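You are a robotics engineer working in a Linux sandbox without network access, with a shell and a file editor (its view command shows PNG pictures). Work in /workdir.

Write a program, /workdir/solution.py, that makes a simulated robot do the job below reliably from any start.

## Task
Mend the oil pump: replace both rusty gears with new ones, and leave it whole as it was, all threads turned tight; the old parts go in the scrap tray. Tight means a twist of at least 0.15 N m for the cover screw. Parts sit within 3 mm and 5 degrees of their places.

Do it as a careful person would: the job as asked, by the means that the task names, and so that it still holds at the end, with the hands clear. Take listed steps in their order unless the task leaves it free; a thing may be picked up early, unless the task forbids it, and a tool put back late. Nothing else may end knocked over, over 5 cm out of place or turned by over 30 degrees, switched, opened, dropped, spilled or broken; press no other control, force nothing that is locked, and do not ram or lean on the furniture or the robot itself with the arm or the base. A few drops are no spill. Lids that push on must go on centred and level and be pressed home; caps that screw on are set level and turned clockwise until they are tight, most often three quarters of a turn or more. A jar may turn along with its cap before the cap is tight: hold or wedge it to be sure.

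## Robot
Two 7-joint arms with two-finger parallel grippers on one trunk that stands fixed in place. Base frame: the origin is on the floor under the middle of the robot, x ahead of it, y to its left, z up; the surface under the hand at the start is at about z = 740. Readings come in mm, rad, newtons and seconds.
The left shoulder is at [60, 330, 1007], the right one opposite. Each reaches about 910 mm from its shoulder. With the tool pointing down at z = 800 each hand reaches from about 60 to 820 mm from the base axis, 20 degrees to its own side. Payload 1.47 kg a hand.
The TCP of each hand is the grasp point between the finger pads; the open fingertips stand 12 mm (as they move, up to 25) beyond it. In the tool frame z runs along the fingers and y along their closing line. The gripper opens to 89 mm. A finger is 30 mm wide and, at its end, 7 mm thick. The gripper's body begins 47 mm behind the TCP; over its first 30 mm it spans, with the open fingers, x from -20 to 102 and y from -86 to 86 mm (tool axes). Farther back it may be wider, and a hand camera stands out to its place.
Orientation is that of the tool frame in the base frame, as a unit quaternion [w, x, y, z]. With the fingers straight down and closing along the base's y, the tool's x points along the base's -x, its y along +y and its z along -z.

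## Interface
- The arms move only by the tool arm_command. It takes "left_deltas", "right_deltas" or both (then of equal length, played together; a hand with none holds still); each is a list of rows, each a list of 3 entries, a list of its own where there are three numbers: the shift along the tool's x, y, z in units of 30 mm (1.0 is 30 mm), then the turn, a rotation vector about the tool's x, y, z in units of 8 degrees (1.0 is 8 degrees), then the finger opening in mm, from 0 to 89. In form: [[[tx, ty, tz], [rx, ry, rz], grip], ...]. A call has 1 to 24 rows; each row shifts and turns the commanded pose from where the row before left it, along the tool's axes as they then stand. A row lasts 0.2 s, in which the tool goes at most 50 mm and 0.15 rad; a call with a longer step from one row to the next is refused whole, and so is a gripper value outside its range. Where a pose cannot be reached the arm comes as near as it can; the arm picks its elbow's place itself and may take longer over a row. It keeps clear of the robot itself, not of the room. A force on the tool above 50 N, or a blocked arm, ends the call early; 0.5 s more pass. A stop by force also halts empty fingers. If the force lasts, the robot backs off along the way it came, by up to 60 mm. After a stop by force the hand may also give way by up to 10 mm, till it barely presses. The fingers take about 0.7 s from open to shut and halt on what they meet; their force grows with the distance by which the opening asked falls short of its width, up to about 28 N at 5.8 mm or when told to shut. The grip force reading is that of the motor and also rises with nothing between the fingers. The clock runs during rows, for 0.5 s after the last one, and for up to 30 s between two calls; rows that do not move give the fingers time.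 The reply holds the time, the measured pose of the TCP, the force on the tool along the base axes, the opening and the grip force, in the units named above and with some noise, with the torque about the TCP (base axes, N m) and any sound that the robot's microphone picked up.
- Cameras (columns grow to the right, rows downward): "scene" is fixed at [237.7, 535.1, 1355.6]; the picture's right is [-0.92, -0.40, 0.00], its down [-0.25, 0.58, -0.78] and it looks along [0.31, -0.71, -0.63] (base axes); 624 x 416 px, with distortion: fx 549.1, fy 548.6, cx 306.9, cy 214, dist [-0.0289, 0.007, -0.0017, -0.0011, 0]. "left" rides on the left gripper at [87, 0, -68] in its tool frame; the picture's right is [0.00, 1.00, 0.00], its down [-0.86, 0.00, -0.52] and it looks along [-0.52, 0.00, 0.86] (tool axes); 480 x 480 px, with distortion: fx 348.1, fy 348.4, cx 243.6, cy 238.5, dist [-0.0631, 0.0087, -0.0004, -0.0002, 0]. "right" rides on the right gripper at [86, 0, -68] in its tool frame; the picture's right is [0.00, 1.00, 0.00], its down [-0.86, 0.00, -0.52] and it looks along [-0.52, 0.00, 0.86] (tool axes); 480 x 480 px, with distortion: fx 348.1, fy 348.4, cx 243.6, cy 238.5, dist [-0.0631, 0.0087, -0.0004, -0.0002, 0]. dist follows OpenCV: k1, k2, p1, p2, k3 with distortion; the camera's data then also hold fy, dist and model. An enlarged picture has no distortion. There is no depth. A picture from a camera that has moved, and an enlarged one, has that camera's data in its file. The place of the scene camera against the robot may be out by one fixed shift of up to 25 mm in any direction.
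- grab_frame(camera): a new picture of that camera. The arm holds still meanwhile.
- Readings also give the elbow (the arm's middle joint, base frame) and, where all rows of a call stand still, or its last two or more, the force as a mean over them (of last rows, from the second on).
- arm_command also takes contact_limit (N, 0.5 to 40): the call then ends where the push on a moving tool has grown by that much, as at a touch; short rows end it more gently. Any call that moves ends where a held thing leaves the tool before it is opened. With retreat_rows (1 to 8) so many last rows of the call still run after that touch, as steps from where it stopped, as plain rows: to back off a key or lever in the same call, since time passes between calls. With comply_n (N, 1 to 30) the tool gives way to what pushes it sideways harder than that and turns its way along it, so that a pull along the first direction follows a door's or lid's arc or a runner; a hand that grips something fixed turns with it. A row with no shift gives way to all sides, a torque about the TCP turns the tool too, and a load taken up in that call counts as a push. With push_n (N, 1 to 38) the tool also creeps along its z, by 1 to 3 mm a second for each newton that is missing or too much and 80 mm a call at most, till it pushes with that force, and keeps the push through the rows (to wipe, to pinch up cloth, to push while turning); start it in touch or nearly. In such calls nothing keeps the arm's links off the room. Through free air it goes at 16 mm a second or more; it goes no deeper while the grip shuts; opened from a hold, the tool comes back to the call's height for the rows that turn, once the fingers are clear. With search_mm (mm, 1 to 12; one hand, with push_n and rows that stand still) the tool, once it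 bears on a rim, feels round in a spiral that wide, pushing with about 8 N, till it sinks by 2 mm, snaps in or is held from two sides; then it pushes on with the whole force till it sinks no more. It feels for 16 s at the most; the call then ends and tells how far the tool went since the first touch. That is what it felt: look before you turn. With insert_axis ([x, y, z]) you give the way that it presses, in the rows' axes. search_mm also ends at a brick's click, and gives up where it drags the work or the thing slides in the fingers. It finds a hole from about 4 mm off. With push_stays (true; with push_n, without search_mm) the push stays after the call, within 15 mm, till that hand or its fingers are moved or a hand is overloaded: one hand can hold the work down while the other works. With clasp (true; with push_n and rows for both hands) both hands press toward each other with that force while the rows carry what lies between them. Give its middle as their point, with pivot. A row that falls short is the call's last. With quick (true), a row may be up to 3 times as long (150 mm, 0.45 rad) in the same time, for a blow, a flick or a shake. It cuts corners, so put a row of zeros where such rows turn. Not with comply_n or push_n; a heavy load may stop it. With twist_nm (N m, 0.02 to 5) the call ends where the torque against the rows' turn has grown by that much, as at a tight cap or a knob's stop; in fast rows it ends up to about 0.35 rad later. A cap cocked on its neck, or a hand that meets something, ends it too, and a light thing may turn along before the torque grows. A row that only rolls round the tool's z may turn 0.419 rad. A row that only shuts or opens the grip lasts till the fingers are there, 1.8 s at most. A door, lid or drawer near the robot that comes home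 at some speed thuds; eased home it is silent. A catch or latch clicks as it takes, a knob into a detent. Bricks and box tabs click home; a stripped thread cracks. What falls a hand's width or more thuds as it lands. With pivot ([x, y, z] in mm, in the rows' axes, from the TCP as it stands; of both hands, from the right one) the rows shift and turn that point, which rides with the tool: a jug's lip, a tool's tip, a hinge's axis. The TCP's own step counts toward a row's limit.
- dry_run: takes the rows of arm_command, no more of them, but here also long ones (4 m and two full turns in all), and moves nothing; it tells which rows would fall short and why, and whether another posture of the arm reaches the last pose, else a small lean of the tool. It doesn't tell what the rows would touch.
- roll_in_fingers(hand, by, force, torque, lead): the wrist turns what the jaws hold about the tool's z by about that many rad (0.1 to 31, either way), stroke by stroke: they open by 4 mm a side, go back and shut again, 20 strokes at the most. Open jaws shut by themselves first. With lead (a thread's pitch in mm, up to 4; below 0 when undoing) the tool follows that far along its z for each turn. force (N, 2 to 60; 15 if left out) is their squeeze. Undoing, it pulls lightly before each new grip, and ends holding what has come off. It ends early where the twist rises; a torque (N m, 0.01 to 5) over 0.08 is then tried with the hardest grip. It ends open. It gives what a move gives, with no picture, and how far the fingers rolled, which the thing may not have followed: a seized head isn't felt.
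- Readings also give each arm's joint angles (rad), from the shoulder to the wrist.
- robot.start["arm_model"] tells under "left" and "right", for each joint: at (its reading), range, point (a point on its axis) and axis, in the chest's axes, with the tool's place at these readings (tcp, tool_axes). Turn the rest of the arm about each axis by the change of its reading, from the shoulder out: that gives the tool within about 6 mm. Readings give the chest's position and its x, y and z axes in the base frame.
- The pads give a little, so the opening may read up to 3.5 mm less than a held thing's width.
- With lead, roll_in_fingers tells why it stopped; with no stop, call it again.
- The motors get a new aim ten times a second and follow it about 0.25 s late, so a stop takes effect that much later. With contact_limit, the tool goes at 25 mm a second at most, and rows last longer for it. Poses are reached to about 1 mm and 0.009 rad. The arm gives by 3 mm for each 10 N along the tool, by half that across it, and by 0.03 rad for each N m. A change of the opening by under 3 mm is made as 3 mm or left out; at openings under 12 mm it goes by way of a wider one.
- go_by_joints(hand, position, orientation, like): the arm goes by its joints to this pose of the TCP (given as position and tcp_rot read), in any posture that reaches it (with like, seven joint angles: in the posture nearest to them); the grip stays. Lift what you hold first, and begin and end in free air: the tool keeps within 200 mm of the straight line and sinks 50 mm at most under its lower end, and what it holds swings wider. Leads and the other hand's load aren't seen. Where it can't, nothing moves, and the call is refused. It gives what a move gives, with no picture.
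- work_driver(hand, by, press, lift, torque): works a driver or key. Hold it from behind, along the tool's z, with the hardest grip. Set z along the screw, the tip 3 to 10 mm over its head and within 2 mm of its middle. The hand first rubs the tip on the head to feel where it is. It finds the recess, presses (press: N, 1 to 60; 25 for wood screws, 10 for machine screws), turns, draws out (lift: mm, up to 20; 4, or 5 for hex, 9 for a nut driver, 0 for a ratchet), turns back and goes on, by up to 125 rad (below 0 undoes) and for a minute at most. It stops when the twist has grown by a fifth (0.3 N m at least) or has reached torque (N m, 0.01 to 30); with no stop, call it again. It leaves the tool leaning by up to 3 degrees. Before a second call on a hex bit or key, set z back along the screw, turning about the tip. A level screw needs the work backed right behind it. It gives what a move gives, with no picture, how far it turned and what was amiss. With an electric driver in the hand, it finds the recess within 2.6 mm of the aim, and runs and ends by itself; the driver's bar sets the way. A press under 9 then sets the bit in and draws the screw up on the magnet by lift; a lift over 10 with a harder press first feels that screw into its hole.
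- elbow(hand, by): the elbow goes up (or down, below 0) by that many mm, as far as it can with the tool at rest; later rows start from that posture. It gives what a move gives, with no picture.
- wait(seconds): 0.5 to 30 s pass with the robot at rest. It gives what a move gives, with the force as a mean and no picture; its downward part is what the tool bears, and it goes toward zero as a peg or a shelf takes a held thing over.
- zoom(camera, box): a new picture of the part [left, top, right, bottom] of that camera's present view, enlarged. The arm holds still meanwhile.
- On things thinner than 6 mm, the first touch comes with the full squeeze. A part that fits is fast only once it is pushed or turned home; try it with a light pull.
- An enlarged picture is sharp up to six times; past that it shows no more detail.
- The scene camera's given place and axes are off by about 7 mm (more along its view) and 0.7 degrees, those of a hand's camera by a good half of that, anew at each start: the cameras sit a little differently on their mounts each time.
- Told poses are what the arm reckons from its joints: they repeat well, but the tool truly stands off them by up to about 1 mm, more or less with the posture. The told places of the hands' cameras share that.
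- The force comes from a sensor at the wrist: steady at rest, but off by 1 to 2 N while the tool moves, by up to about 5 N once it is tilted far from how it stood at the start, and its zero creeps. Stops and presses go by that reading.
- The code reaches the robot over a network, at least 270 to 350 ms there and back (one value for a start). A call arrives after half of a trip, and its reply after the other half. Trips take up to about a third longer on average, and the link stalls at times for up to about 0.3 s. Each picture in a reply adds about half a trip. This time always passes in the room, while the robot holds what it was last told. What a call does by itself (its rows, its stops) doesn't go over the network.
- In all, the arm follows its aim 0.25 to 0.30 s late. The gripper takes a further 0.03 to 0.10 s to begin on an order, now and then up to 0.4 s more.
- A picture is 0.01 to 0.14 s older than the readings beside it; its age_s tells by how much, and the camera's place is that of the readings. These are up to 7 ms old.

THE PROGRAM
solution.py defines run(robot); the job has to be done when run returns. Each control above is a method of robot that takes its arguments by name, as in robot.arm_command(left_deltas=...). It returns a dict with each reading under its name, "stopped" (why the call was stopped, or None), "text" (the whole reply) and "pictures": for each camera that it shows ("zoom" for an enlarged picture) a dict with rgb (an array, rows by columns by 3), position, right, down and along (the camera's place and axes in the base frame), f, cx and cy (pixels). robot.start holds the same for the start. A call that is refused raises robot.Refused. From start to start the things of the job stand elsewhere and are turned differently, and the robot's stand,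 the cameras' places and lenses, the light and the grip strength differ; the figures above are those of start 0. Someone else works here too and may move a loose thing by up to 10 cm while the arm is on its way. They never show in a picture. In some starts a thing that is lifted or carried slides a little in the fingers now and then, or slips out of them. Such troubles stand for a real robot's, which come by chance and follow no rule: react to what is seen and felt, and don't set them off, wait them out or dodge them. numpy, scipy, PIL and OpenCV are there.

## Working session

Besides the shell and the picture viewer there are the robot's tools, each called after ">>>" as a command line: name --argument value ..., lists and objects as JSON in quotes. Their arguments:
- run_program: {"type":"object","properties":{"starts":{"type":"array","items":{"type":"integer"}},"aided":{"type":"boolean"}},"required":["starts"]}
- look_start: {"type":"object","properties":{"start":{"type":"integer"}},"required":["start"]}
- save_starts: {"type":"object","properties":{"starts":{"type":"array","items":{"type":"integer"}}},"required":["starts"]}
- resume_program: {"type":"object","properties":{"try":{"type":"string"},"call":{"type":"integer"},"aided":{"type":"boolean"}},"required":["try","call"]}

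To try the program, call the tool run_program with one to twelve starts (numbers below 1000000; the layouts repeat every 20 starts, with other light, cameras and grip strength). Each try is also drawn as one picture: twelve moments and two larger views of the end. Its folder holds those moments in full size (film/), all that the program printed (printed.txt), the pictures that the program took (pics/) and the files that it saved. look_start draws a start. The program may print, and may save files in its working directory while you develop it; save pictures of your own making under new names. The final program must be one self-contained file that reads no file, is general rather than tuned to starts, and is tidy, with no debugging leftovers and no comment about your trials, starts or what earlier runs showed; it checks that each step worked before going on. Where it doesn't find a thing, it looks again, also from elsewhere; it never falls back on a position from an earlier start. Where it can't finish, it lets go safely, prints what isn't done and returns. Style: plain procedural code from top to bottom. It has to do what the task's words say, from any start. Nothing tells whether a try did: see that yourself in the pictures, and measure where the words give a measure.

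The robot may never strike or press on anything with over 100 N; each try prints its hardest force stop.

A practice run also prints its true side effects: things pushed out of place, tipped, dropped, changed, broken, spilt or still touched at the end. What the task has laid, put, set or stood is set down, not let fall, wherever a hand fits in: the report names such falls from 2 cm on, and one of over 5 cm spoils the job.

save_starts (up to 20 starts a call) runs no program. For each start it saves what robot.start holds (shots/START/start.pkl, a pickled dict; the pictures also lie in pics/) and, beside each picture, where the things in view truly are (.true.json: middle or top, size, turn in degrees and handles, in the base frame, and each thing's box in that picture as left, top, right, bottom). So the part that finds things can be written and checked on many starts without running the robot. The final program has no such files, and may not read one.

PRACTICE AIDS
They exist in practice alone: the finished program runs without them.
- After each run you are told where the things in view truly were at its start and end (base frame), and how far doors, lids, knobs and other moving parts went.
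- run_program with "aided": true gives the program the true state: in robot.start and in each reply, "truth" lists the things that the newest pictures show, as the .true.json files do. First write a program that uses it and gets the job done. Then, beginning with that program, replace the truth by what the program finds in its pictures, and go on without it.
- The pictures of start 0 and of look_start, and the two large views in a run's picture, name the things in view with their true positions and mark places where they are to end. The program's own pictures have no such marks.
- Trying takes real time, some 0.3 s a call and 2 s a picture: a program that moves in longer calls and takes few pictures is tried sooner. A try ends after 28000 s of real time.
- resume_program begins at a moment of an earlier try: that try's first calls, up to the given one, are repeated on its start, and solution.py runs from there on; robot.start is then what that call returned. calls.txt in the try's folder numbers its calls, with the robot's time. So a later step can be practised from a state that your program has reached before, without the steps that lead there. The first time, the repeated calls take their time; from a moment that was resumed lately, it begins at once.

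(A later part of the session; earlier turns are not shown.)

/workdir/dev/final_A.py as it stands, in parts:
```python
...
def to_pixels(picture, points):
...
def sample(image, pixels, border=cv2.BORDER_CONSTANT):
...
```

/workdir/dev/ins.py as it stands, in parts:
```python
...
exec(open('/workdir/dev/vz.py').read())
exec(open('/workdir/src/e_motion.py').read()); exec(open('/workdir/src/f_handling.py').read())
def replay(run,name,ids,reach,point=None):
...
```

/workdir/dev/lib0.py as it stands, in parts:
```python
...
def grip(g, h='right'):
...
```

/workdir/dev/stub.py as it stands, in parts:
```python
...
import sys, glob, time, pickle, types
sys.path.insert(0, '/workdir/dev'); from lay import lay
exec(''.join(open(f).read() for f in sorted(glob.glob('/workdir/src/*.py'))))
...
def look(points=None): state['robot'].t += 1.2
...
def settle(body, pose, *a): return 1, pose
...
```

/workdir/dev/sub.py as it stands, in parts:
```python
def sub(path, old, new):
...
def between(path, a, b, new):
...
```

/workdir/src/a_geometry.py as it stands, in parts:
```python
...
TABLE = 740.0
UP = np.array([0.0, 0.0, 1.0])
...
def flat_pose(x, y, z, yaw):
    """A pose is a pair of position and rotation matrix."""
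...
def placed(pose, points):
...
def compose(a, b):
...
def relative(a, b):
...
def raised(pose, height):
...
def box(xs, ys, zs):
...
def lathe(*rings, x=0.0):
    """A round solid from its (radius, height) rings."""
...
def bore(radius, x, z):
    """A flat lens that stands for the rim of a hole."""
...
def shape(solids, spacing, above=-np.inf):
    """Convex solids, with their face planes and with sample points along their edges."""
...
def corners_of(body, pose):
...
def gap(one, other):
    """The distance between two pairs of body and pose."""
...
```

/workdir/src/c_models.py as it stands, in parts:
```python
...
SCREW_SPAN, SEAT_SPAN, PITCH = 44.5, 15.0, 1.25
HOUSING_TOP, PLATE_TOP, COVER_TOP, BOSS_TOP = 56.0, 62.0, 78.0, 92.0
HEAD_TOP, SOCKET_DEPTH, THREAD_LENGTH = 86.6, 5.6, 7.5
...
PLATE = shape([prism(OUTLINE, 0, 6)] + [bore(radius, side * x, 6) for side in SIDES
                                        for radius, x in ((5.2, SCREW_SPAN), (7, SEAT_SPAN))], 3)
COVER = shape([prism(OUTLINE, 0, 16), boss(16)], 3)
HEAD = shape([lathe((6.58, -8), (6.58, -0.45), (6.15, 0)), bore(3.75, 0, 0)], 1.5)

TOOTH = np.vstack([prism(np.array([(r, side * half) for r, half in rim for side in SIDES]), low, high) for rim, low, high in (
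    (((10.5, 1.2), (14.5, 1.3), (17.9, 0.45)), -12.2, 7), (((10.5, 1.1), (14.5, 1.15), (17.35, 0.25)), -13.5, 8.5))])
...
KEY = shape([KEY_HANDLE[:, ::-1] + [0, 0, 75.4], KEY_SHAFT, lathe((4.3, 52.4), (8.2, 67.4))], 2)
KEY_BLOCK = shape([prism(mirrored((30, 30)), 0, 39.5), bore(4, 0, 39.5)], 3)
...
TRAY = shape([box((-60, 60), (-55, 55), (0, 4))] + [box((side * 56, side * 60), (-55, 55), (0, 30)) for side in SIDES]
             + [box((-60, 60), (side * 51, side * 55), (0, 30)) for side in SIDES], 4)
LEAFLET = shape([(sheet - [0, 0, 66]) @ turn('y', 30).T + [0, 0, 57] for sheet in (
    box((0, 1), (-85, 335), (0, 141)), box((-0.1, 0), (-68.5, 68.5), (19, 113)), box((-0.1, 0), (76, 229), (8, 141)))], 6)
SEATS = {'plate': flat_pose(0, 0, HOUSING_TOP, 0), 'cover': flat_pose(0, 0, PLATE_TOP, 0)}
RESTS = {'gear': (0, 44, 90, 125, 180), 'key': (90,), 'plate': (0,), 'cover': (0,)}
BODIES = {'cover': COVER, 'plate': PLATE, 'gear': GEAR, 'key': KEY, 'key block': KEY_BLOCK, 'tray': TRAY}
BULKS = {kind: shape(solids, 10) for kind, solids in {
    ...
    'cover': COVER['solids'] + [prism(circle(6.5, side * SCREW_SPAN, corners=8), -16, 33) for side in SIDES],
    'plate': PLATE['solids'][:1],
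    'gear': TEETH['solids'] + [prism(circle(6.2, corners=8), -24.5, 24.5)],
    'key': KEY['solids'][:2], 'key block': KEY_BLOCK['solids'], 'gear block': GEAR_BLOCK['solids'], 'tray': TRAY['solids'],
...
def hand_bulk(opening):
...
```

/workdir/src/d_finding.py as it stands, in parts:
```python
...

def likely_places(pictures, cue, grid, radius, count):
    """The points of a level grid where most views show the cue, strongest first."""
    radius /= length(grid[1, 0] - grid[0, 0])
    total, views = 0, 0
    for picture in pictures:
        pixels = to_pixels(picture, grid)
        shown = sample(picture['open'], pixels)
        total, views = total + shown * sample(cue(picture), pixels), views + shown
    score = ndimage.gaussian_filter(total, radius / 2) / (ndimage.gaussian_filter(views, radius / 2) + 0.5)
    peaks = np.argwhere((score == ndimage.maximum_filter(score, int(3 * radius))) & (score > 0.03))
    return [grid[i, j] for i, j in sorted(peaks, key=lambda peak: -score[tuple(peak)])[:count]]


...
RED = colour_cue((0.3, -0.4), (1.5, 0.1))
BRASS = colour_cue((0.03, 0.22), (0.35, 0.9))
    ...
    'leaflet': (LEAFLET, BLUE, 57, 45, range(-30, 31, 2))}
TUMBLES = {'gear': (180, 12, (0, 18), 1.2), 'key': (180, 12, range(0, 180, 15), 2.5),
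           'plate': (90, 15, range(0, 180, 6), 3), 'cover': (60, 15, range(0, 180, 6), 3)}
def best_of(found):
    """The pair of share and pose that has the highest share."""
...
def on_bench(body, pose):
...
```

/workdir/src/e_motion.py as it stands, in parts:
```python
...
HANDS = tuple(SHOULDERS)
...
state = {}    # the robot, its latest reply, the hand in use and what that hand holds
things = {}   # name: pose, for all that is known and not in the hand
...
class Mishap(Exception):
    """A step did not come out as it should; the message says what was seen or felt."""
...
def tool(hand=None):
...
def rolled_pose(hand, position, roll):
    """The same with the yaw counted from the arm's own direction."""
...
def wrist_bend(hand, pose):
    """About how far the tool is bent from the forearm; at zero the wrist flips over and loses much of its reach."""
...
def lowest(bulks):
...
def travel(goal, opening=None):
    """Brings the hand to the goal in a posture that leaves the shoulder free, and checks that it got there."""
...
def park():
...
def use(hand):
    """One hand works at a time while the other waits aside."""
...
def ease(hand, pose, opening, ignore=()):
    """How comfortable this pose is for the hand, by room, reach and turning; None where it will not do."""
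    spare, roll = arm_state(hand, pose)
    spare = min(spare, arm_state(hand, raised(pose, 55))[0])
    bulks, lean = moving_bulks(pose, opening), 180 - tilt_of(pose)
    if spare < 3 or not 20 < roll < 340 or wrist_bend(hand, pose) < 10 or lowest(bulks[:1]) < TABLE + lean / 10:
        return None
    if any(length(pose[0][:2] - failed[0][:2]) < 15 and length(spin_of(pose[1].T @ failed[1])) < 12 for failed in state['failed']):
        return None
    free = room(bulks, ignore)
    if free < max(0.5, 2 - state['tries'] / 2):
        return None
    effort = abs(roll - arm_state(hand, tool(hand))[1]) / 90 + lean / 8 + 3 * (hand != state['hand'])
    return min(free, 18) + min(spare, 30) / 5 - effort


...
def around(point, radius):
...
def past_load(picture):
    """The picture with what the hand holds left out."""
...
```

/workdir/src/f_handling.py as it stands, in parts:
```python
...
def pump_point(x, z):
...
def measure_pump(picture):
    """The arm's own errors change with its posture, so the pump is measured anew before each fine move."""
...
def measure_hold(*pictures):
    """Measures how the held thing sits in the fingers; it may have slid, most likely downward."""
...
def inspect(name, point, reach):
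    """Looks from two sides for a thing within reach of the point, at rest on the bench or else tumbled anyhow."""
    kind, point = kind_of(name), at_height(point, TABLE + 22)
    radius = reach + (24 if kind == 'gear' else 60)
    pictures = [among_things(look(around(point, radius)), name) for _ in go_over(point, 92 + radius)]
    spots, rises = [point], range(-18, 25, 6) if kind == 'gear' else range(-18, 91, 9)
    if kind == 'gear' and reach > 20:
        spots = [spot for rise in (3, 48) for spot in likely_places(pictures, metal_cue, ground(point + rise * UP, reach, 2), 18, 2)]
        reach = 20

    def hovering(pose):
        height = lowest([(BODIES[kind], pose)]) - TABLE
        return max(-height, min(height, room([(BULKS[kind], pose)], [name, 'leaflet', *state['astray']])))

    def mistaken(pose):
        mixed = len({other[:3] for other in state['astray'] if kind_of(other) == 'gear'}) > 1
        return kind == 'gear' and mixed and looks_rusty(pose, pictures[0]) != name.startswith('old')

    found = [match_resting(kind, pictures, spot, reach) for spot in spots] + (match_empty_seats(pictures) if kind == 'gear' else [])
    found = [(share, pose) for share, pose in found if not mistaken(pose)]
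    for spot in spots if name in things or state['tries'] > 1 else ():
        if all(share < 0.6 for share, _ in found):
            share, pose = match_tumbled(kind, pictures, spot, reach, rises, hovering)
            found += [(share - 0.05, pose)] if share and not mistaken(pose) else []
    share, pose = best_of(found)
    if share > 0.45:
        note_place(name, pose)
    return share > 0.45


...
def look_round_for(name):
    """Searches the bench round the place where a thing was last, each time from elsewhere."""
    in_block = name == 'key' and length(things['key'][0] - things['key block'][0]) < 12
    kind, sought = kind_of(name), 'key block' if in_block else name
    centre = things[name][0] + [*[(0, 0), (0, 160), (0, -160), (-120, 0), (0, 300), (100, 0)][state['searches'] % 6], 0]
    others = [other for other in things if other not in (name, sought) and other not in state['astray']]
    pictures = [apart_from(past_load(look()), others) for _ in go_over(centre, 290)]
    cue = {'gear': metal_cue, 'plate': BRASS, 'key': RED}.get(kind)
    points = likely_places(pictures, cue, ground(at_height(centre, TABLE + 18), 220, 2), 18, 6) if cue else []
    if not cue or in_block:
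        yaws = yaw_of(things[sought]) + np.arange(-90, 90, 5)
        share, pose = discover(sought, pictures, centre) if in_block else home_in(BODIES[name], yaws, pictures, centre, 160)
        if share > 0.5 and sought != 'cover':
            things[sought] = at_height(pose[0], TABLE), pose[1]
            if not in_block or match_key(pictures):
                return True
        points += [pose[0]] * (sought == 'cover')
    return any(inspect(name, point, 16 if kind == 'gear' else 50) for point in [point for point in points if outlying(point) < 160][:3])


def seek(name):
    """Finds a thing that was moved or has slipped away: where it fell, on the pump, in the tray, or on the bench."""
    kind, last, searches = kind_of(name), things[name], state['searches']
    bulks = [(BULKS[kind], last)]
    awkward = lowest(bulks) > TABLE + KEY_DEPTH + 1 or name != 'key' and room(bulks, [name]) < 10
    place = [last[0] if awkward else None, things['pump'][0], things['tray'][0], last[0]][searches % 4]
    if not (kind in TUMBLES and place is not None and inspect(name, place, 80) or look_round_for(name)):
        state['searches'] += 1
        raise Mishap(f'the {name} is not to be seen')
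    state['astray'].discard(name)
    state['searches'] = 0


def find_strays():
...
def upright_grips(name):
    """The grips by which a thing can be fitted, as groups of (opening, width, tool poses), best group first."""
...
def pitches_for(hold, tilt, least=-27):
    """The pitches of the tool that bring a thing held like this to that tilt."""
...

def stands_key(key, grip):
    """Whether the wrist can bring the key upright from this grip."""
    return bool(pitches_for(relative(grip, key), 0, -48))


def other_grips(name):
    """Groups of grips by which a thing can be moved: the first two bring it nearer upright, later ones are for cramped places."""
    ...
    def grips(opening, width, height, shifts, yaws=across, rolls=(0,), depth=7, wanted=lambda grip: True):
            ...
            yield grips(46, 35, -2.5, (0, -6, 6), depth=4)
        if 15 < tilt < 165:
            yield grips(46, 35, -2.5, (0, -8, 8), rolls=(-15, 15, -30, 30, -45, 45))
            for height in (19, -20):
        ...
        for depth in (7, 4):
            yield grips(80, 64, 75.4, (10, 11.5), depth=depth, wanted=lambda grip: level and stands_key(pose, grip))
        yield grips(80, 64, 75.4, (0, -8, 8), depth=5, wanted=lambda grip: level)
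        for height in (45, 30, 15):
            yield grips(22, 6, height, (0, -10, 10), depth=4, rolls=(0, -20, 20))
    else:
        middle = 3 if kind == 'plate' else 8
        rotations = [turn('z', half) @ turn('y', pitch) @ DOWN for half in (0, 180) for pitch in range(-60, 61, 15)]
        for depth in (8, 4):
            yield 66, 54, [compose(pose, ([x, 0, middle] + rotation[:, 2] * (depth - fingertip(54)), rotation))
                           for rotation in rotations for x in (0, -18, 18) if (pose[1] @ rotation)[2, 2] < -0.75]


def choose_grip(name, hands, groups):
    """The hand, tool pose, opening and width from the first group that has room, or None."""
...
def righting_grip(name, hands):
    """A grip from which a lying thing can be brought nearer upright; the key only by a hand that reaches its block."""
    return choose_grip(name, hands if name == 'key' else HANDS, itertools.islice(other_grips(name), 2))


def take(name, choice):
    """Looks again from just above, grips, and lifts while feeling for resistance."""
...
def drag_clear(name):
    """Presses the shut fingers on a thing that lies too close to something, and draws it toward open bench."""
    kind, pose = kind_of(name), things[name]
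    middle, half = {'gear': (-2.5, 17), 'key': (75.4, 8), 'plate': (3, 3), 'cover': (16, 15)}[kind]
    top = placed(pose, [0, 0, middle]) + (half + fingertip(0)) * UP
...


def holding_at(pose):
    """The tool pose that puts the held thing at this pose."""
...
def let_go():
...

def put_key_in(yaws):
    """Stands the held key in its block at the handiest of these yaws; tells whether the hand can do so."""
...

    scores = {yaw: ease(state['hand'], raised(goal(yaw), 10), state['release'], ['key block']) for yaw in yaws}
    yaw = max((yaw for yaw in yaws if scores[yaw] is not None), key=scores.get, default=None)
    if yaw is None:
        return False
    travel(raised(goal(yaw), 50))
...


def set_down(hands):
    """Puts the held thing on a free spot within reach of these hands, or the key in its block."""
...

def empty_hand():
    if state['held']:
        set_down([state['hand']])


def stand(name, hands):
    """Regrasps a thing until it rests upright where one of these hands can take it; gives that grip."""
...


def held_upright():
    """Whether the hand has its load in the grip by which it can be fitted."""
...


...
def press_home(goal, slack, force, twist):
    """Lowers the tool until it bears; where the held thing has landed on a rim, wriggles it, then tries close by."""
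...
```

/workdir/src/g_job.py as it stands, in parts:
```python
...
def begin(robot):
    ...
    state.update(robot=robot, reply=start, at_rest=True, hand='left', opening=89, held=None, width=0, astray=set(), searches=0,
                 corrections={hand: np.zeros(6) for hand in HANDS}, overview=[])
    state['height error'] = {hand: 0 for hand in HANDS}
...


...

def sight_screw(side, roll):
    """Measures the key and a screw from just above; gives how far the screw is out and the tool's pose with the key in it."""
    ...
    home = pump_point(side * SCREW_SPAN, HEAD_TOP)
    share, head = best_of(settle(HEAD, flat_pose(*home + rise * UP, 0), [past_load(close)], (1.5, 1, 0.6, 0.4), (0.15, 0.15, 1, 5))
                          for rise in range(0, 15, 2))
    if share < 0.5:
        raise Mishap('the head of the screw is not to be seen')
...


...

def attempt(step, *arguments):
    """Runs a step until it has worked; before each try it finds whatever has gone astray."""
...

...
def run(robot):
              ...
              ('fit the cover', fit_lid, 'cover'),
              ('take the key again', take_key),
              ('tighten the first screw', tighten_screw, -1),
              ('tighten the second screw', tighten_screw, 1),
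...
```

View /workdir/v/scr.jpg

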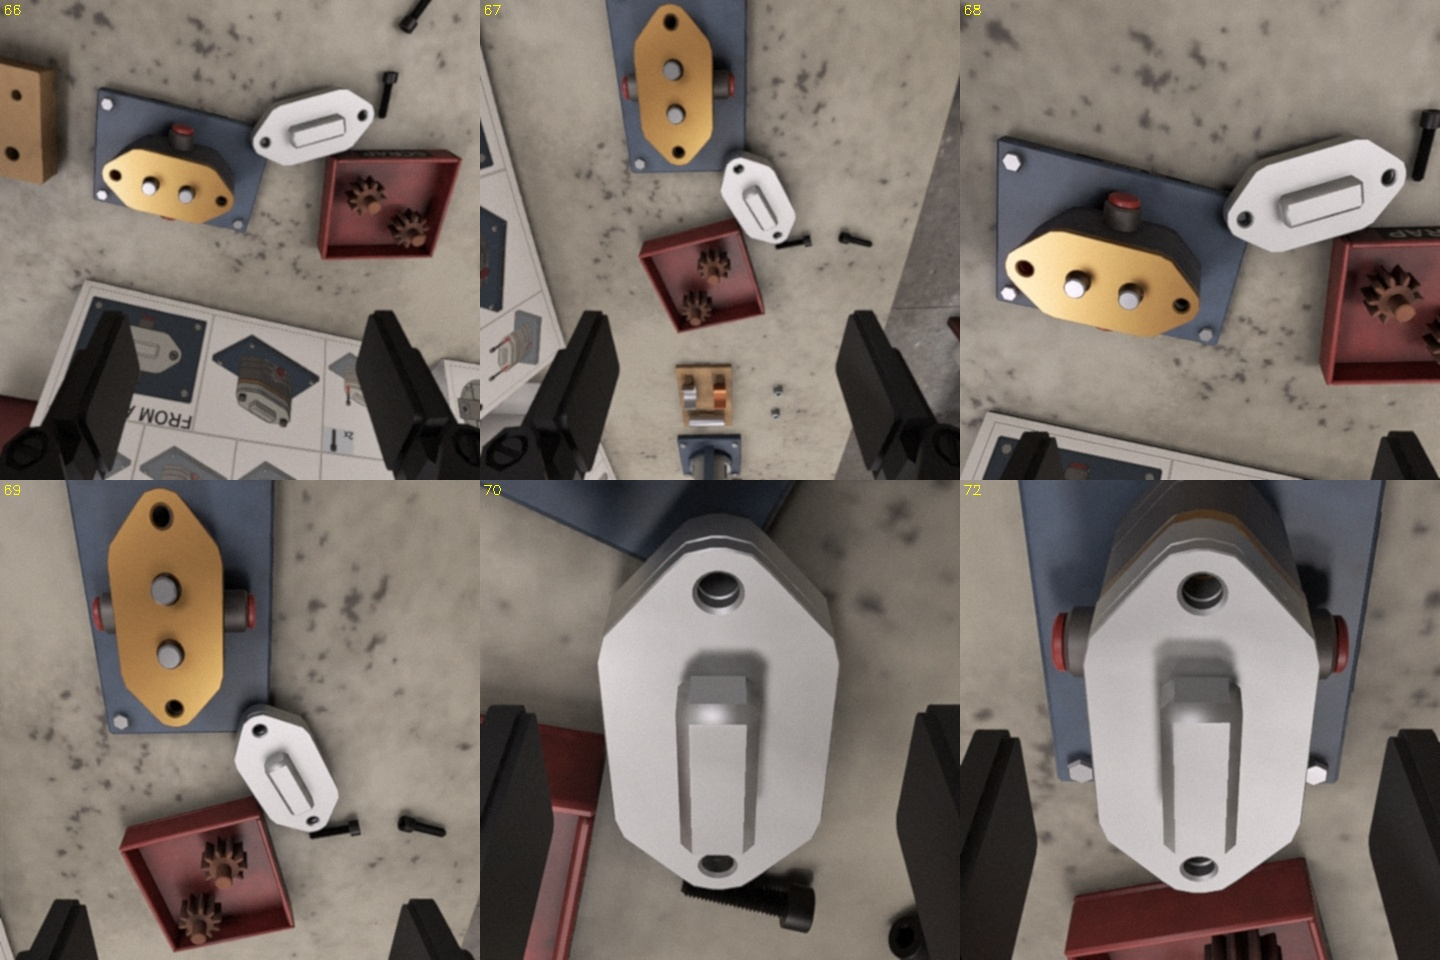

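```bash
cd /workdir && rm -rf src_A && cp -r src src_A && python3 dev/stub.py 1 1 2 9 > /tmp/stub_before.txt; cat > /tmp/e4.py <<'EOF'
import sys; sys.path.insert(0,'/workdir/dev')
from sub import *
# models
sub('src/c_models.py', "bore(3.75, 0, 0)], 1.5)\n", "bore(3.75, 0, 0)], 1.5)\nSCREW = shape([HEAD['solids'][0] + 20 * UP, lathe((3.3, -20), (3.9, -19.2), (3.9, 12))], 2)\n")
sub('src/c_models.py', "'key': (90,), 'plate'", "'key': (90,), 'screw': (85,), 'plate'")
sub('src/c_models.py', "'key': KEY, 'key block': KEY_BLOCK, 'tray': TRAY}", "'screw': SCREW, 'key': KEY, 'key block': KEY_BLOCK, 'tray': TRAY}")
sub('src/c_models.py', "    'plate': PLATE['solids'][:1],\n", "    'plate': PLATE['solids'][:1], 'screw': SCREW['solids'],\n")
sub('src/c_models.py', "LEAFLET = shape(", "LEAFLET = shape(")
# finding
sub('src/d_finding.py', "def likely_places(", '''def black_cue(picture):
    """Narrow patches that are far darker than what lies round them."""
    grey = cv2.GaussianBlur(picture['image'].mean(2), (0, 0), 1)
    width = int(picture['focal'][0] / 10)
    return (grey < 0.4 * ndimage.grey_closing(grey, width)).astype(np.float32)


def likely_places(''')
sub('src/d_finding.py', "TUMBLES = {'gear': (180, 12, (0, 18), 1.2), 'key'", "CUES = {'gear': metal_cue, 'screw': black_cue, 'plate': BRASS, 'key': RED}\nTUMBLES = {'gear': (180, 12, (0, 18), 1.2), 'screw': (180, 12, (0,), 1.2), 'key'")
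open('/workdir/src/d_finding.py', 'a').write('''

def looks_black(pose, picture):
    axis = placed(pose, box([0], [0], range(-16, 17, 4)))
    return sample(black_cue(picture), to_pixels(picture, axis[:, None])).mean() > 0.6
''')
# motion
sub('src/e_motion.py', """    if spare < 3 or not 20 < roll < 340 or wrist_bend(hand, pose) < 10 or lowest(bulks[:1]) < TABLE + lean / 10:
""", """    floor = TABLE if 'screw' in (*ignore, state['held']) else TABLE + lean / 10
    if spare < 3 or not 20 < roll < 340 or wrist_bend(hand, pose) < 10 or lowest(bulks[:1]) < floor:
""")
# handling
F = 'src/f_handling.py'
sub(F, "    radius = reach + (24 if kind == 'gear' else 60)\n", "    radius = reach + (24 if kind in SMALL else 60)\n")
sub(F, """range(-18, 25, 6) if kind == 'gear' else range(-18, 91, 9)
    if kind == 'gear' and reach > 20:
        spots = [spot for rise in (3, 48) for spot in likely_places(pictures, metal_cue,""", """range(-18, 25, 6) if kind in SMALL else range(-18, 91, 9)
    if kind in SMALL and reach > 20:
        spots = [spot for rise in (3, 48) for spot in likely_places(pictures, CUES[kind],""")
sub(F, "    def mistaken(pose):\n", "    def mistaken(pose):\n        if kind == 'screw':\n            return not looks_black(pose, pictures[0])\n")
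sub(F, "    cue = {'gear': metal_cue, 'plate': BRASS, 'key': RED}.get(kind)\n", "    cue = CUES.get(kind)\n")
sub(F, "16 if kind == 'gear' else 50)", "16 if kind in SMALL else 50)")
sub('src/c_models.py', "RESTS = {", "SMALL = ('gear', 'screw')\nRESTS = {")
sub(F, "    state['astray'].discard(name)\n    state['searches'] = 0\n", "    state['astray'].discard(name)\n    state['searches'] = 0\n    state['found'][name] = things[name]\n")
sub(F, '''def stands_key(key, grip):
    """Whether the wrist can bring the key upright from this grip."""
    return bool(pitches_for(relative(grip, key), 0, -48))
''', '''def comes_upright(hold):
    """Whether the wrist can bring a key or screw upright that is held like this."""
    return bool(pitches_for(hold, 0, -48))
''')
sub(F, "level and stands_key(pose, grip))", "level and comes_upright(relative(grip, pose)))")
sub(F, """depth=4, rolls=(0, -20, 20))
    else:
""", """depth=4, rolls=(0, -20, 20))
    elif kind == 'screw':
        for opening in (26, 19):
            yield grips(opening, 13, 16, [11.5], depth=4.2, wanted=lambda grip: comes_upright(relative(grip, pose)))
        yield grips(22, 13, 16, (0, -6, 6, -11, 11), depth=4.5)
        yield grips(15, 8, -6, (0, -6, 6), depth=3)
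    else:
""")
sub(F, """nearer upright; the key only by a hand that reaches its block.\"\"\"
    return choose_grip(name, hands if name == 'key' else HANDS,""", """nearer upright; a key or screw only by a hand that reaches its hole.\"\"\"
    return choose_grip(name, hands if name in ('key', 'screw') else HANDS,""")
sub(F, "{'gear': (-2.5, 17), 'key'", "{'gear': (-2.5, 17), 'screw': (16, 6.5), 'key'")
between(F, "def stand(name, hands):", "def held_upright():", '''def take_anyhow(name, hands):
    """Takes a thing by the most useful grip that has room; if none has, drags it clear instead."""
    choice = choose_grip(name, HANDS, upright_grips(name))
    if name not in fitted:
        choice = choice or righting_grip(name, hands) or choose_grip(name, HANDS, other_grips(name))
    if choice or name in fitted:
        take(name, choice)
    else:
        drag_clear(name)


def stand(name, hands):
    """Regrasps a thing until it rests upright where one of these hands can take it; gives that grip."""
    for _ in range(8):
        if state['held']:
            set_down(hands if state['held'] == name else [state['hand']])
        choice = choose_grip(name, hands, upright_grips(name))
        if choice:
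            return choice
        take_anyhow(name, hands)
    raise Mishap(f'the {name} will not stand upright')


''')
sub(F, '''def empty_hand():
    if state['held']:
        set_down([state['hand']])


''', '')
# job
G = 'src/g_job.py'
sub(G, "    empty_hand()\n    park()", "    if state['held']:\n        set_down([state['hand']])\n    park()")
sub(G, "overview=[])", "overview=[], found={})")
sub(G, "def sight_screw(side, roll):", '''def match_head(side, picture):
    """Share of edges met and pose, for the head of a screw at whatever height it stands."""
    heads = [flat_pose(*pump_point(side * SCREW_SPAN, HEAD_TOP + rise), 0) for rise in range(0, 15, 2)]
    return best_of(settle(HEAD, head, [past_load(picture)], (1.5, 1, 0.6, 0.4), (0.15, 0.15, 1, 5)) for head in heads)


def sight_screw(side, roll):''')
sub(G, """    share, head = best_of(settle(HEAD, flat_pose(*home + rise * UP, 0), [past_load(close)], (1.5, 1, 0.6, 0.4), (0.15, 0.15, 1, 5))
                          for rise in range(0, 15, 2))
""", "    share, head = match_head(side, close)\n")
sub(G, "def attempt(step, *arguments):", '''def screw_stands(side):
    """Looks whether a screw stands in this hole of the cover."""
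    home = pump_point(side * SCREW_SPAN, HEAD_TOP)
    use(state['worker'])
    travel(rolled_pose(state['hand'], home + 90 * UP, 75), 40)
    measure_pump(look(around(home, 55)))
    return match_head(side, look(around(home + 8 * UP, 20)))[0] > 0.4


def put_screw_in(side):
    """Lowers the held screw into its hole as far as the fingers allow and lets go; tells whether the hand can do so."""
    def goal(yaw):
        return holding_at(flat_pose(*pump_point(side * SCREW_SPAN, COVER_TOP + 9), yaw))

    yaws = [yaw for yaw in range(0, 360, 15) if gap((hand_bulk(state['release']), goal(yaw)), (COVER, things['cover'])) > 2]
    yaw = easiest_yaw(goal, yaws, 'cover') if comes_upright(state['hold']) else None
    if yaw is None:
        return False
    travel(raised(goal(yaw), 40))
    measure_hold(look(corners_of(SCREW, compose(tool(), state['hold']))))
    measure_pump(look(corners_of(COVER, things['cover'])))
    press_home(goal(yaw), 5, 3, 0)
    let_go()
    del things['screw']
    return True


def return_screw(side):
    """If the cover has had a fall, a screw may have jumped out; it is sought and regrasped until it can be stood in its hole."""
    for _ in range(12):
        if state['held']:
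            if not put_screw_in(side):
                set_down([state['worker']])
        elif 'screw' in things:
            take_anyhow('screw', [state['worker']])
        elif 'cover' not in state['found'] or screw_stands(side):
            return
        else:
            things['screw'] = on_bench(SCREW, state['found']['cover'])
            state['astray'].add('screw')
            seek('screw')
    raise Mishap('the screw will not go back into its hole')


def attempt(step, *arguments):''')
sub(G, "              ('take the key again', take_key),\n", """              ('see the first screw into its hole', return_screw, -1),
              ('see the second screw into its hole', return_screw, 1),
              ('take the key again', take_key),
""")
sub(F, """    scores = {yaw: ease(state['hand'], raised(goal(yaw), 10), state['release'], ['key block']) for yaw in yaws}
    yaw = max((yaw for yaw in yaws if scores[yaw] is not None), key=scores.get, default=None)
    if yaw is None:
""", """    yaw = easiest_yaw(goal, yaws, 'key block')
    if yaw is None:
""")
sub(F, "def put_key_in(yaws):", '''def easiest_yaw(goal, yaws, holder):
    """The yaw for which goal(yaw), a tool pose with the held thing in this holder, is handiest, or None."""
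    scores = {yaw: ease(state['hand'], raised(goal(yaw), 10), state['release'], [holder]) for yaw in yaws}
    return max((yaw for yaw in yaws if scores[yaw] is not None), key=scores.get, default=None)


def put_key_in(yaws):''')
EOF
python3 /tmp/e4.py && grep -n "empty_hand\|stands_key" src/*.py; python3 dev/stub.py 1 1 2 9 > /tmp/stub_after.txt; diff /tmp/stub_before.txt /tmp/stub_after.txt
```

```text
(no output)
```

```bash
cd /workdir && ls && wc -l src/*.py solution.py dev/final_A.py && cmp solution.py dev/final_A.py && echo same && cat dev/build.py && cat dev/wrap.py
```

```text
dev
pics
runs
shots
solution.py
src
src_A
src_bak_ctx10
src_bak_ctx11
src_bak_ctx8
src_bak_ctx9
start0
v
   170 src/a_geometry.py
   155 src/b_seeing.py
    83 src/c_models.py
   151 src/d_finding.py
   299 src/e_motion.py
   550 src/f_handling.py
   464 src/g_job.py
  1793 solution.py
  1793 dev/final_A.py
  5458 total
same
"""build.py final | dev [resume=path/ck.pkl] [stop=N] [halt=0] [patch=code]"""
import sys, glob, base64, zlib
src = ''.join(open(f).read() for f in sorted(glob.glob('/workdir/src/*.py')))
if sys.argv[1] == 'dev':
    o = dict(a.split('=', 1) for a in sys.argv[2:])
    cfg = 'HALT_ON_FAIL = %s\n' % o.get('halt', '1')
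    if 'resume' in o: cfg += 'RESUME = %r\n' % base64.b64encode(zlib.compress(open(o['resume'], 'rb').read())).decode()
    if 'inject' in o: cfg += 'INJECT = %s\n' % o['inject']
    if 'fake' in o: cfg += "FAKE = {9: ['key', 'key block'], 16: ['tray'], 21: ['cover'], 25: ['key block']}\n"
    if 'where' in o: cfg += 'WHERE = %r\n' % o['where']
    if 'seed' in o: cfg += 'SEED = %s\n' % o['seed']
    if 'near' in o: cfg += 'NEAR = %s\n' % o['near']
    if 'stop' in o: cfg += 'STOP_AFTER = %s\n' % o['stop']
    src += open('/workdir/dev/wrap.py').read().replace('#CONFIG', cfg).replace('#PATCH', o.get('patch', ''))
    if 'extra' in o: src += open(o['extra']).read()
    if 'exp' in o: src += open(o['exp']).read() + '\ndef _run(robot):\n    begin(robot)\n    state.update(tries=0, failed=[])\n    experiment()\n'
open('/workdir/solution.py', 'w').write(src)
compile(src, 'solution.py', 'exec'); print(len(src.split('\n')), 'lines')


# ================================================================ DEV WRAPPER (not part of the final program)
import pickle as _pk, time as _tm, os as _os, traceback as _tb, base64 as _b64, zlib as _zl
np.set_printoptions(suppress=True, linewidth=220, precision=1)
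_D = dict(n=0, pics=0, step=0, t0=_tm.time(), truth=None)
RESUME = None
STOP_AFTER = None
INJECT = 0
FAKE = None
SEED = 0
NEAR = 0.7
LIMIT = 3900
WHERE = 'travel'
#CONFIG


import builtins as _bi
def _log(*a):
    with open('log.txt', 'a') as f: _bi.print('%6.1f #%d' % (state['reply']['time_s'], _D['n']), *a, file=f)


def print(*a):
    _bi.print(*a)
    with open('log.txt', 'a') as f: _bi.print(*a, file=f)


def _ps(p):
    return '%s yaw %.1f tilt %.1f' % (np.round(p[0], 1).tolist(), yaw_of(p), tilt_of(p))


def _tr(names):
    return [(t['name'], t['centre'], t['yaw'], t['tilt']) for t in _D['truth'] or [] if 'centre' in t and any(n in t['name'] for n in names)]


_call = call
def call(control, **a):
    if _tm.time() - _D['t0'] > LIMIT: raise _Halt()
    r = _call(control, **a)
    _D['n'] += 1
    if r.get('truth'): _D['truth'] = r['truth']
    if control == 'go_by_joints': _log('   BYJOINTS', np.degrees(r[state['hand'] + '_joint angles']).round())
    if control in ('arm_command', 'wait', 'elbow', 'go_by_joints'):
        h = state['hand']; rows = a.get(h + '_deltas', [])
        lim = {k: v for k, v in a.items() if not k.endswith('deltas')}
        extra = [l for l in r['text'].split('\n') if not l.startswith(('left_', 'right_', 'chest', 'time_s', 'stopped')) and 'joints allow' not in l]
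        with open('moves.txt', 'a') as f:
            f.write('%6.1f #%d %s %s rows %d %s p %s roll %.1f lean %.1f F %s T %s w %.1f gf %.0f j %s bend %.0f | %s | %s\n' % (
                r['time_s'], _D['n'], h, control[:4], len(rows), lim or '', r[h + '_position'], arm_state(h, tool())[1], 180 - tilt_of(tool()),
                r[h + '_ft_force'], r[h + '_wrist_torque'], r[h + '_width'], r[h + '_gripper_force'], np.degrees(r[h + '_joint angles']).round().astype(int).tolist(), wrist_bend(h, tool()), (r['stopped'] or '')[:110], ' '.join(extra)[:200]))
        if any('sound' in l or 'heard' in l for l in extra): _log('   SOUND', ' '.join(extra)[:200])
        if r['stopped'] and 'as much as was asked' not in r['stopped']: _log('   STOP', r['stopped'][:200])
    return r


def _overlay(p, items):
    im = (p['image'] * 160 * (0.6 + 0.4 * p['open'][..., None])).clip(0, 255).astype(np.uint8)
    im = cv2.resize(im, None, fx=1.5, fy=1.5, interpolation=cv2.INTER_CUBIC)
    for body, pose in items:
        i = seen_edges(body, pose, p['camera'][0])
        a, b = [(to_pixels(p, placed(pose, body['points'][i] + s * body['steps'][i])) + 0.5) * 1.5 - 0.5 for s in (-0.2, 0.2)]
        for q, r in zip(a, b): cv2.line(im, tuple(int(x) for x in q * 16), tuple(int(x) for x in r * 16), (0, 255, 0), 1, cv2.LINE_AA, 4)
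    return im[..., ::-1]


def _dump(tag, body, pose, pictures, share):
    for p in pictures[-2:]:
        cv2.imwrite('f%03d_%s_%02d.jpg' % (p.get('id', 0), tag.replace(' ', ''), share * 100), _overlay(p, [(body, pose)]))


_look = look
def look(points=None):
    p = _look(points)
    _D['pics'] += 1; p['id'] = _D['pics']
    _pk.dump(dict(p, image=(p['image'] * 160).round().astype(np.uint8), open=p['open'].astype(np.uint8), truth=_D['truth'], things=dict(things), fitted=dict(fitted),
                  held=state['held'], hold=state.get('hold')), open('p%03d.pkl' % p['id'], 'wb'))
    return p


def _name(body):
    return next((k for k, v in globals().items() if v is body), '?')


_fit = fit
def fit(body, arrange, spreads, reaches, numbers=None):
    n, s = _fit(body, arrange, spreads, reaches, numbers)
    _D.setdefault('fits', []).append((s, body, *arrange(n), n))
    return n, s


def _spy(name, truths=()):
    f = globals()[name]
    def g(*a, **k):
        outer = _D.get('fits', []); _D['fits'] = []; t = _tm.time()
        try:
            return f(*a, **k)
        finally:
            fits = _D['fits']; _D['fits'] = outer
            if fits:
                s, body, pose, pics, n = max(fits, key=lambda x: x[0]) if name != 'camera_error' else fits[-1]
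                _log('  ', name, a[0] if isinstance(a[0], str) else '', _name(body), 'pic', [p.get('id') for p in pics], 'share %.2f' % s, _ps(pose), 'n', np.round(n, 2).tolist() if name in ('measure_hold', 'camera_error') else '',
                     [(round(tilt_of(x[2])), round(float(x[0]), 2)) for x in fits] if name == 'match_resting' and len(fits) > 1 else '', '%.1fs' % (_tm.time() - t))
                if _D['truth']:
                    near = sorted(_tr(['']), key=lambda t: length(np.array(t[1]) - pose[0]))[:2]
                    _log('        truth', near)
                _dump(_name(body), body, pose, pics, s)
    globals()[name] = g


for _n in ('measure_pump', 'measure_hold', 'measure_loose', 'match_resting', 'match_tumbled', 'match_key', 'discover', 'camera_error', 'seated_gear', 'sight_screw', 'put_in'):
    _spy(_n)


def _trace(name, show):
    if name not in globals(): return
    f = globals()[name]
    def g(*a, **k):
        r = f(*a, **k)
        if show(r, *a): _log('  ', name, show(r, *a))
        return r
    globals()[name] = g


_trace('take', lambda r, name, c: '%s by %s opening %d w %.1f lean %.0f hold %s' % (name, c[0], c[2], state['width'], 180 - tilt_of(c[1]), np.round(state['hold'][0], 1)))
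_trace('drag_clear', lambda r, n: n)
_trace('feel_height', lambda r: str(state['height error']))
_trace('measure_loose', lambda r, n, *a: '%s %s' % (n, r) if not r else '')
_trace('note_place', lambda r, n, p: '%s %s fitted %s' % (n, _ps(things[n]), n in fitted))
_trace('rest_on', lambda r, goal: 'at %s dz %.1f lean %.0f' % (np.round(goal[0]), tool()[0][2] - goal[0][2], 180 - tilt_of(goal)))
_trace('next_bite', lambda r, *a: '%s %s F %s T %.2f' % (r, np.round(tool()[0], 1), reading('ft_force'), twist_felt()))
_trace('sight_screw', lambda r, *a: 'rise %.1f roll %.0f hold %s' % (r[0], arm_state(state['hand'], r[1])[1], np.round(state['hold'][0], 1)))
_trace('snug', lambda r: '%s T %.2f roll %.0f w %.1f' % (r, twist_felt(), arm_state(state['hand'], tool())[1], reading('width')))
_unwind = unwind
def unwind():
    t, r, w, n = twist_felt(), arm_state(state['hand'], tool())[1], reading('width'), _D['n']; _unwind()
    if n != _D['n']: _log('   unwind from %.2f roll %.1f w %.1f to %.2f roll %.1f calls %d' % (t, r, w, twist_felt(), arm_state(state['hand'], tool())[1], _D['n'] - n))
_press_home = press_home
def press_home(goal, *a):
    n = _D['n']
    try: _press_home(goal, *a)
    finally: _log('   press_home', state['held'], 'calls', _D['n'] - n, 'off', np.round(tool()[0] - goal[0], 1), 'tip', np.round(compose(tool(), state['hold'])[0] - compose(goal, state['hold'])[0], 1), 'lean %.1f' % (180 - tilt_of(goal)), 'F', reading('ft_force'))


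import sys as _sys
_play = play
def play(rows, **limits):
    if _D.get('armed') and state['held'] and _sys._getframe(1).f_code.co_name == 'go_across' and WHERE == 'travel' and len(rows) > 3:
        rng = _D.setdefault('rng', np.random.default_rng(int(abs(state['reply']['left_position'][0]) * 10) + SEED))
        pose, ds = tool(), []
        for t, w, g in rows:
            ds.append(length((pose[0] - things['pump'][0])[:2])); pose = compose(pose, (np.array(t) * 30, spin(np.array(w) * 8)))
        ks = [k for k, d in enumerate(ds) if d < 75 and k > 0]
        k = rng.choice(ks) if ks and rng.random() < NEAR else rng.integers(1, len(rows))
        k = min(k, 18); _D['armed'] = False
        _log('   INJECT', state['held'], 'row', k, 'of', len(rows), 'd %.0f' % ds[k])
        w = state['width'] + 12
        rows = rows[:k] + [[t, r, float(w)] for t, r, g in (rows + [row(), row()])[k:k + 3]] + [row()] * 3
    if _D.get('armed') and state['held'] and WHERE != 'travel' and _sys._getframe(1).f_code.co_name == 'move':
        rng = _D.setdefault('rng', np.random.default_rng(int(abs(state['reply']['left_position'][0]) * 10) + SEED))
        caller = _sys._getframe(2).f_code.co_name
        w = float(state['width'] + 12)
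        if caller == 'lift' and _D['armed'] == 'lift':
            _D['armed'] = False
            h = rng.choice([10, 18, 26, 34])
            _log('   INJECT lift', state['held'], h)
            rows = [row((0, 0, -h)), row(), row(opening=w), row(opening=w), row((0, 0, h - 36)), row(), row(), row()]; limits = {}
        elif caller in ('press_home', 'rest_on') and _D['armed'] == 'down':
            _D['armed'] = False
            _log('   INJECT down', state['held'])
            rows = [[t, r, w] for t, r, g in [row()] + rows] + [row()] * 3
    return _play(rows, **limits)


def _save(tag):
    keep = {k: v for k, v in state.items() if k not in ('robot', 'first looks', 'reply') and (k != 'overview' or _D['step'] < 7)}
    _pk.dump((keep, dict(things), dict(fitted), {k: _D[k] for k in ('n', 'pics', 'step')}), open('ck_%s.pkl' % tag, 'wb'))


class _Halt(BaseException): pass


def _fake(names):
    rng = np.random.default_rng(int(abs(state['robot'].start['left_position'][0]) * 10) + 31 * _D['step'] + SEED)
    for _ in range(100):
        a, r, yaw = rng.uniform(0, 6.28), rng.uniform(40, 100), rng.uniform(-25, 25)
        new = {n: nudged(things[n], [r * np.cos(a), r * np.sin(a), yaw]) for n in names}
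        if all(room([(BULKS[kind_of(n)], p)], names) > 20 and reaching(p[0], [state['worker']] if n != 'tray' else HANDS) for n, p in new.items()):
            things.update(new); _log('   FAKE', names, round(r)); return


_attempt = attempt
def attempt(step, *a):
    if RESUME and _D['step'] < _D['from']:
        _D['step'] += 1
        return True
    if STOP_AFTER is not None and _D['step'] > STOP_AFTER: raise _Halt()
    _save('%02d' % _D['step'])
    _log('== step', _D['step'], step.__name__, a, 'real %.0f' % (_tm.time() - _D['t0']))
    _D['armed'] = INJECT and _D['step'] > 6 and np.random.default_rng(int(abs(state['robot'].start['left_position'][0]) * 10) + 977 * _D['step'] + SEED).random() < INJECT
    if WHERE == 'plan':
        import re as _re
        key = int(abs(state['robot'].start['left_position'][0]) * 10 + abs(state['robot'].start['right_position'][1]) * 70) + SEED
        rng = np.random.default_rng(key)
        lifts = list(rng.choice([9, 13, 21, 22], 2, replace=False)) + list(rng.choice([14, 16, 17, 18, 19, 20], 1))
        down = rng.choice([10, 12, 13, 14, 16, 18, 19, 20, 21, 23, 25])
        _D['armed'] = 'down' if _D['step'] == down else 'lift' if _D['step'] in lifts else False
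    if FAKE and _D['step'] in FAKE: _fake(FAKE[_D['step']])
    ok = _attempt(step, *a)
    if not ok and HALT_ON_FAIL: raise _Halt()
    _D['step'] += 1
    return ok


_begin = begin
def begin(robot):
    if not RESUME: return _begin(robot)
    keep, th, ft, d = _pk.loads(_zl.decompress(_b64.b64decode(RESUME)))
    state.update(keep, robot=robot, reply=robot.start); things.update(th); fitted.update(ft)
    _D.update(n=d['n'], pics=d['pics'] + 100); _D['from'] = d['step']
    call('wait', seconds=0.5)
    #PATCH


_run = run
def run(robot):
    try:
        _run(robot)
    except _Halt:
        print('HALT')
    except Exception:
        print(_tb.format_exc())
    _save('end')
    _log('END real %.0f' % (_tm.time() - _D['t0']))
```

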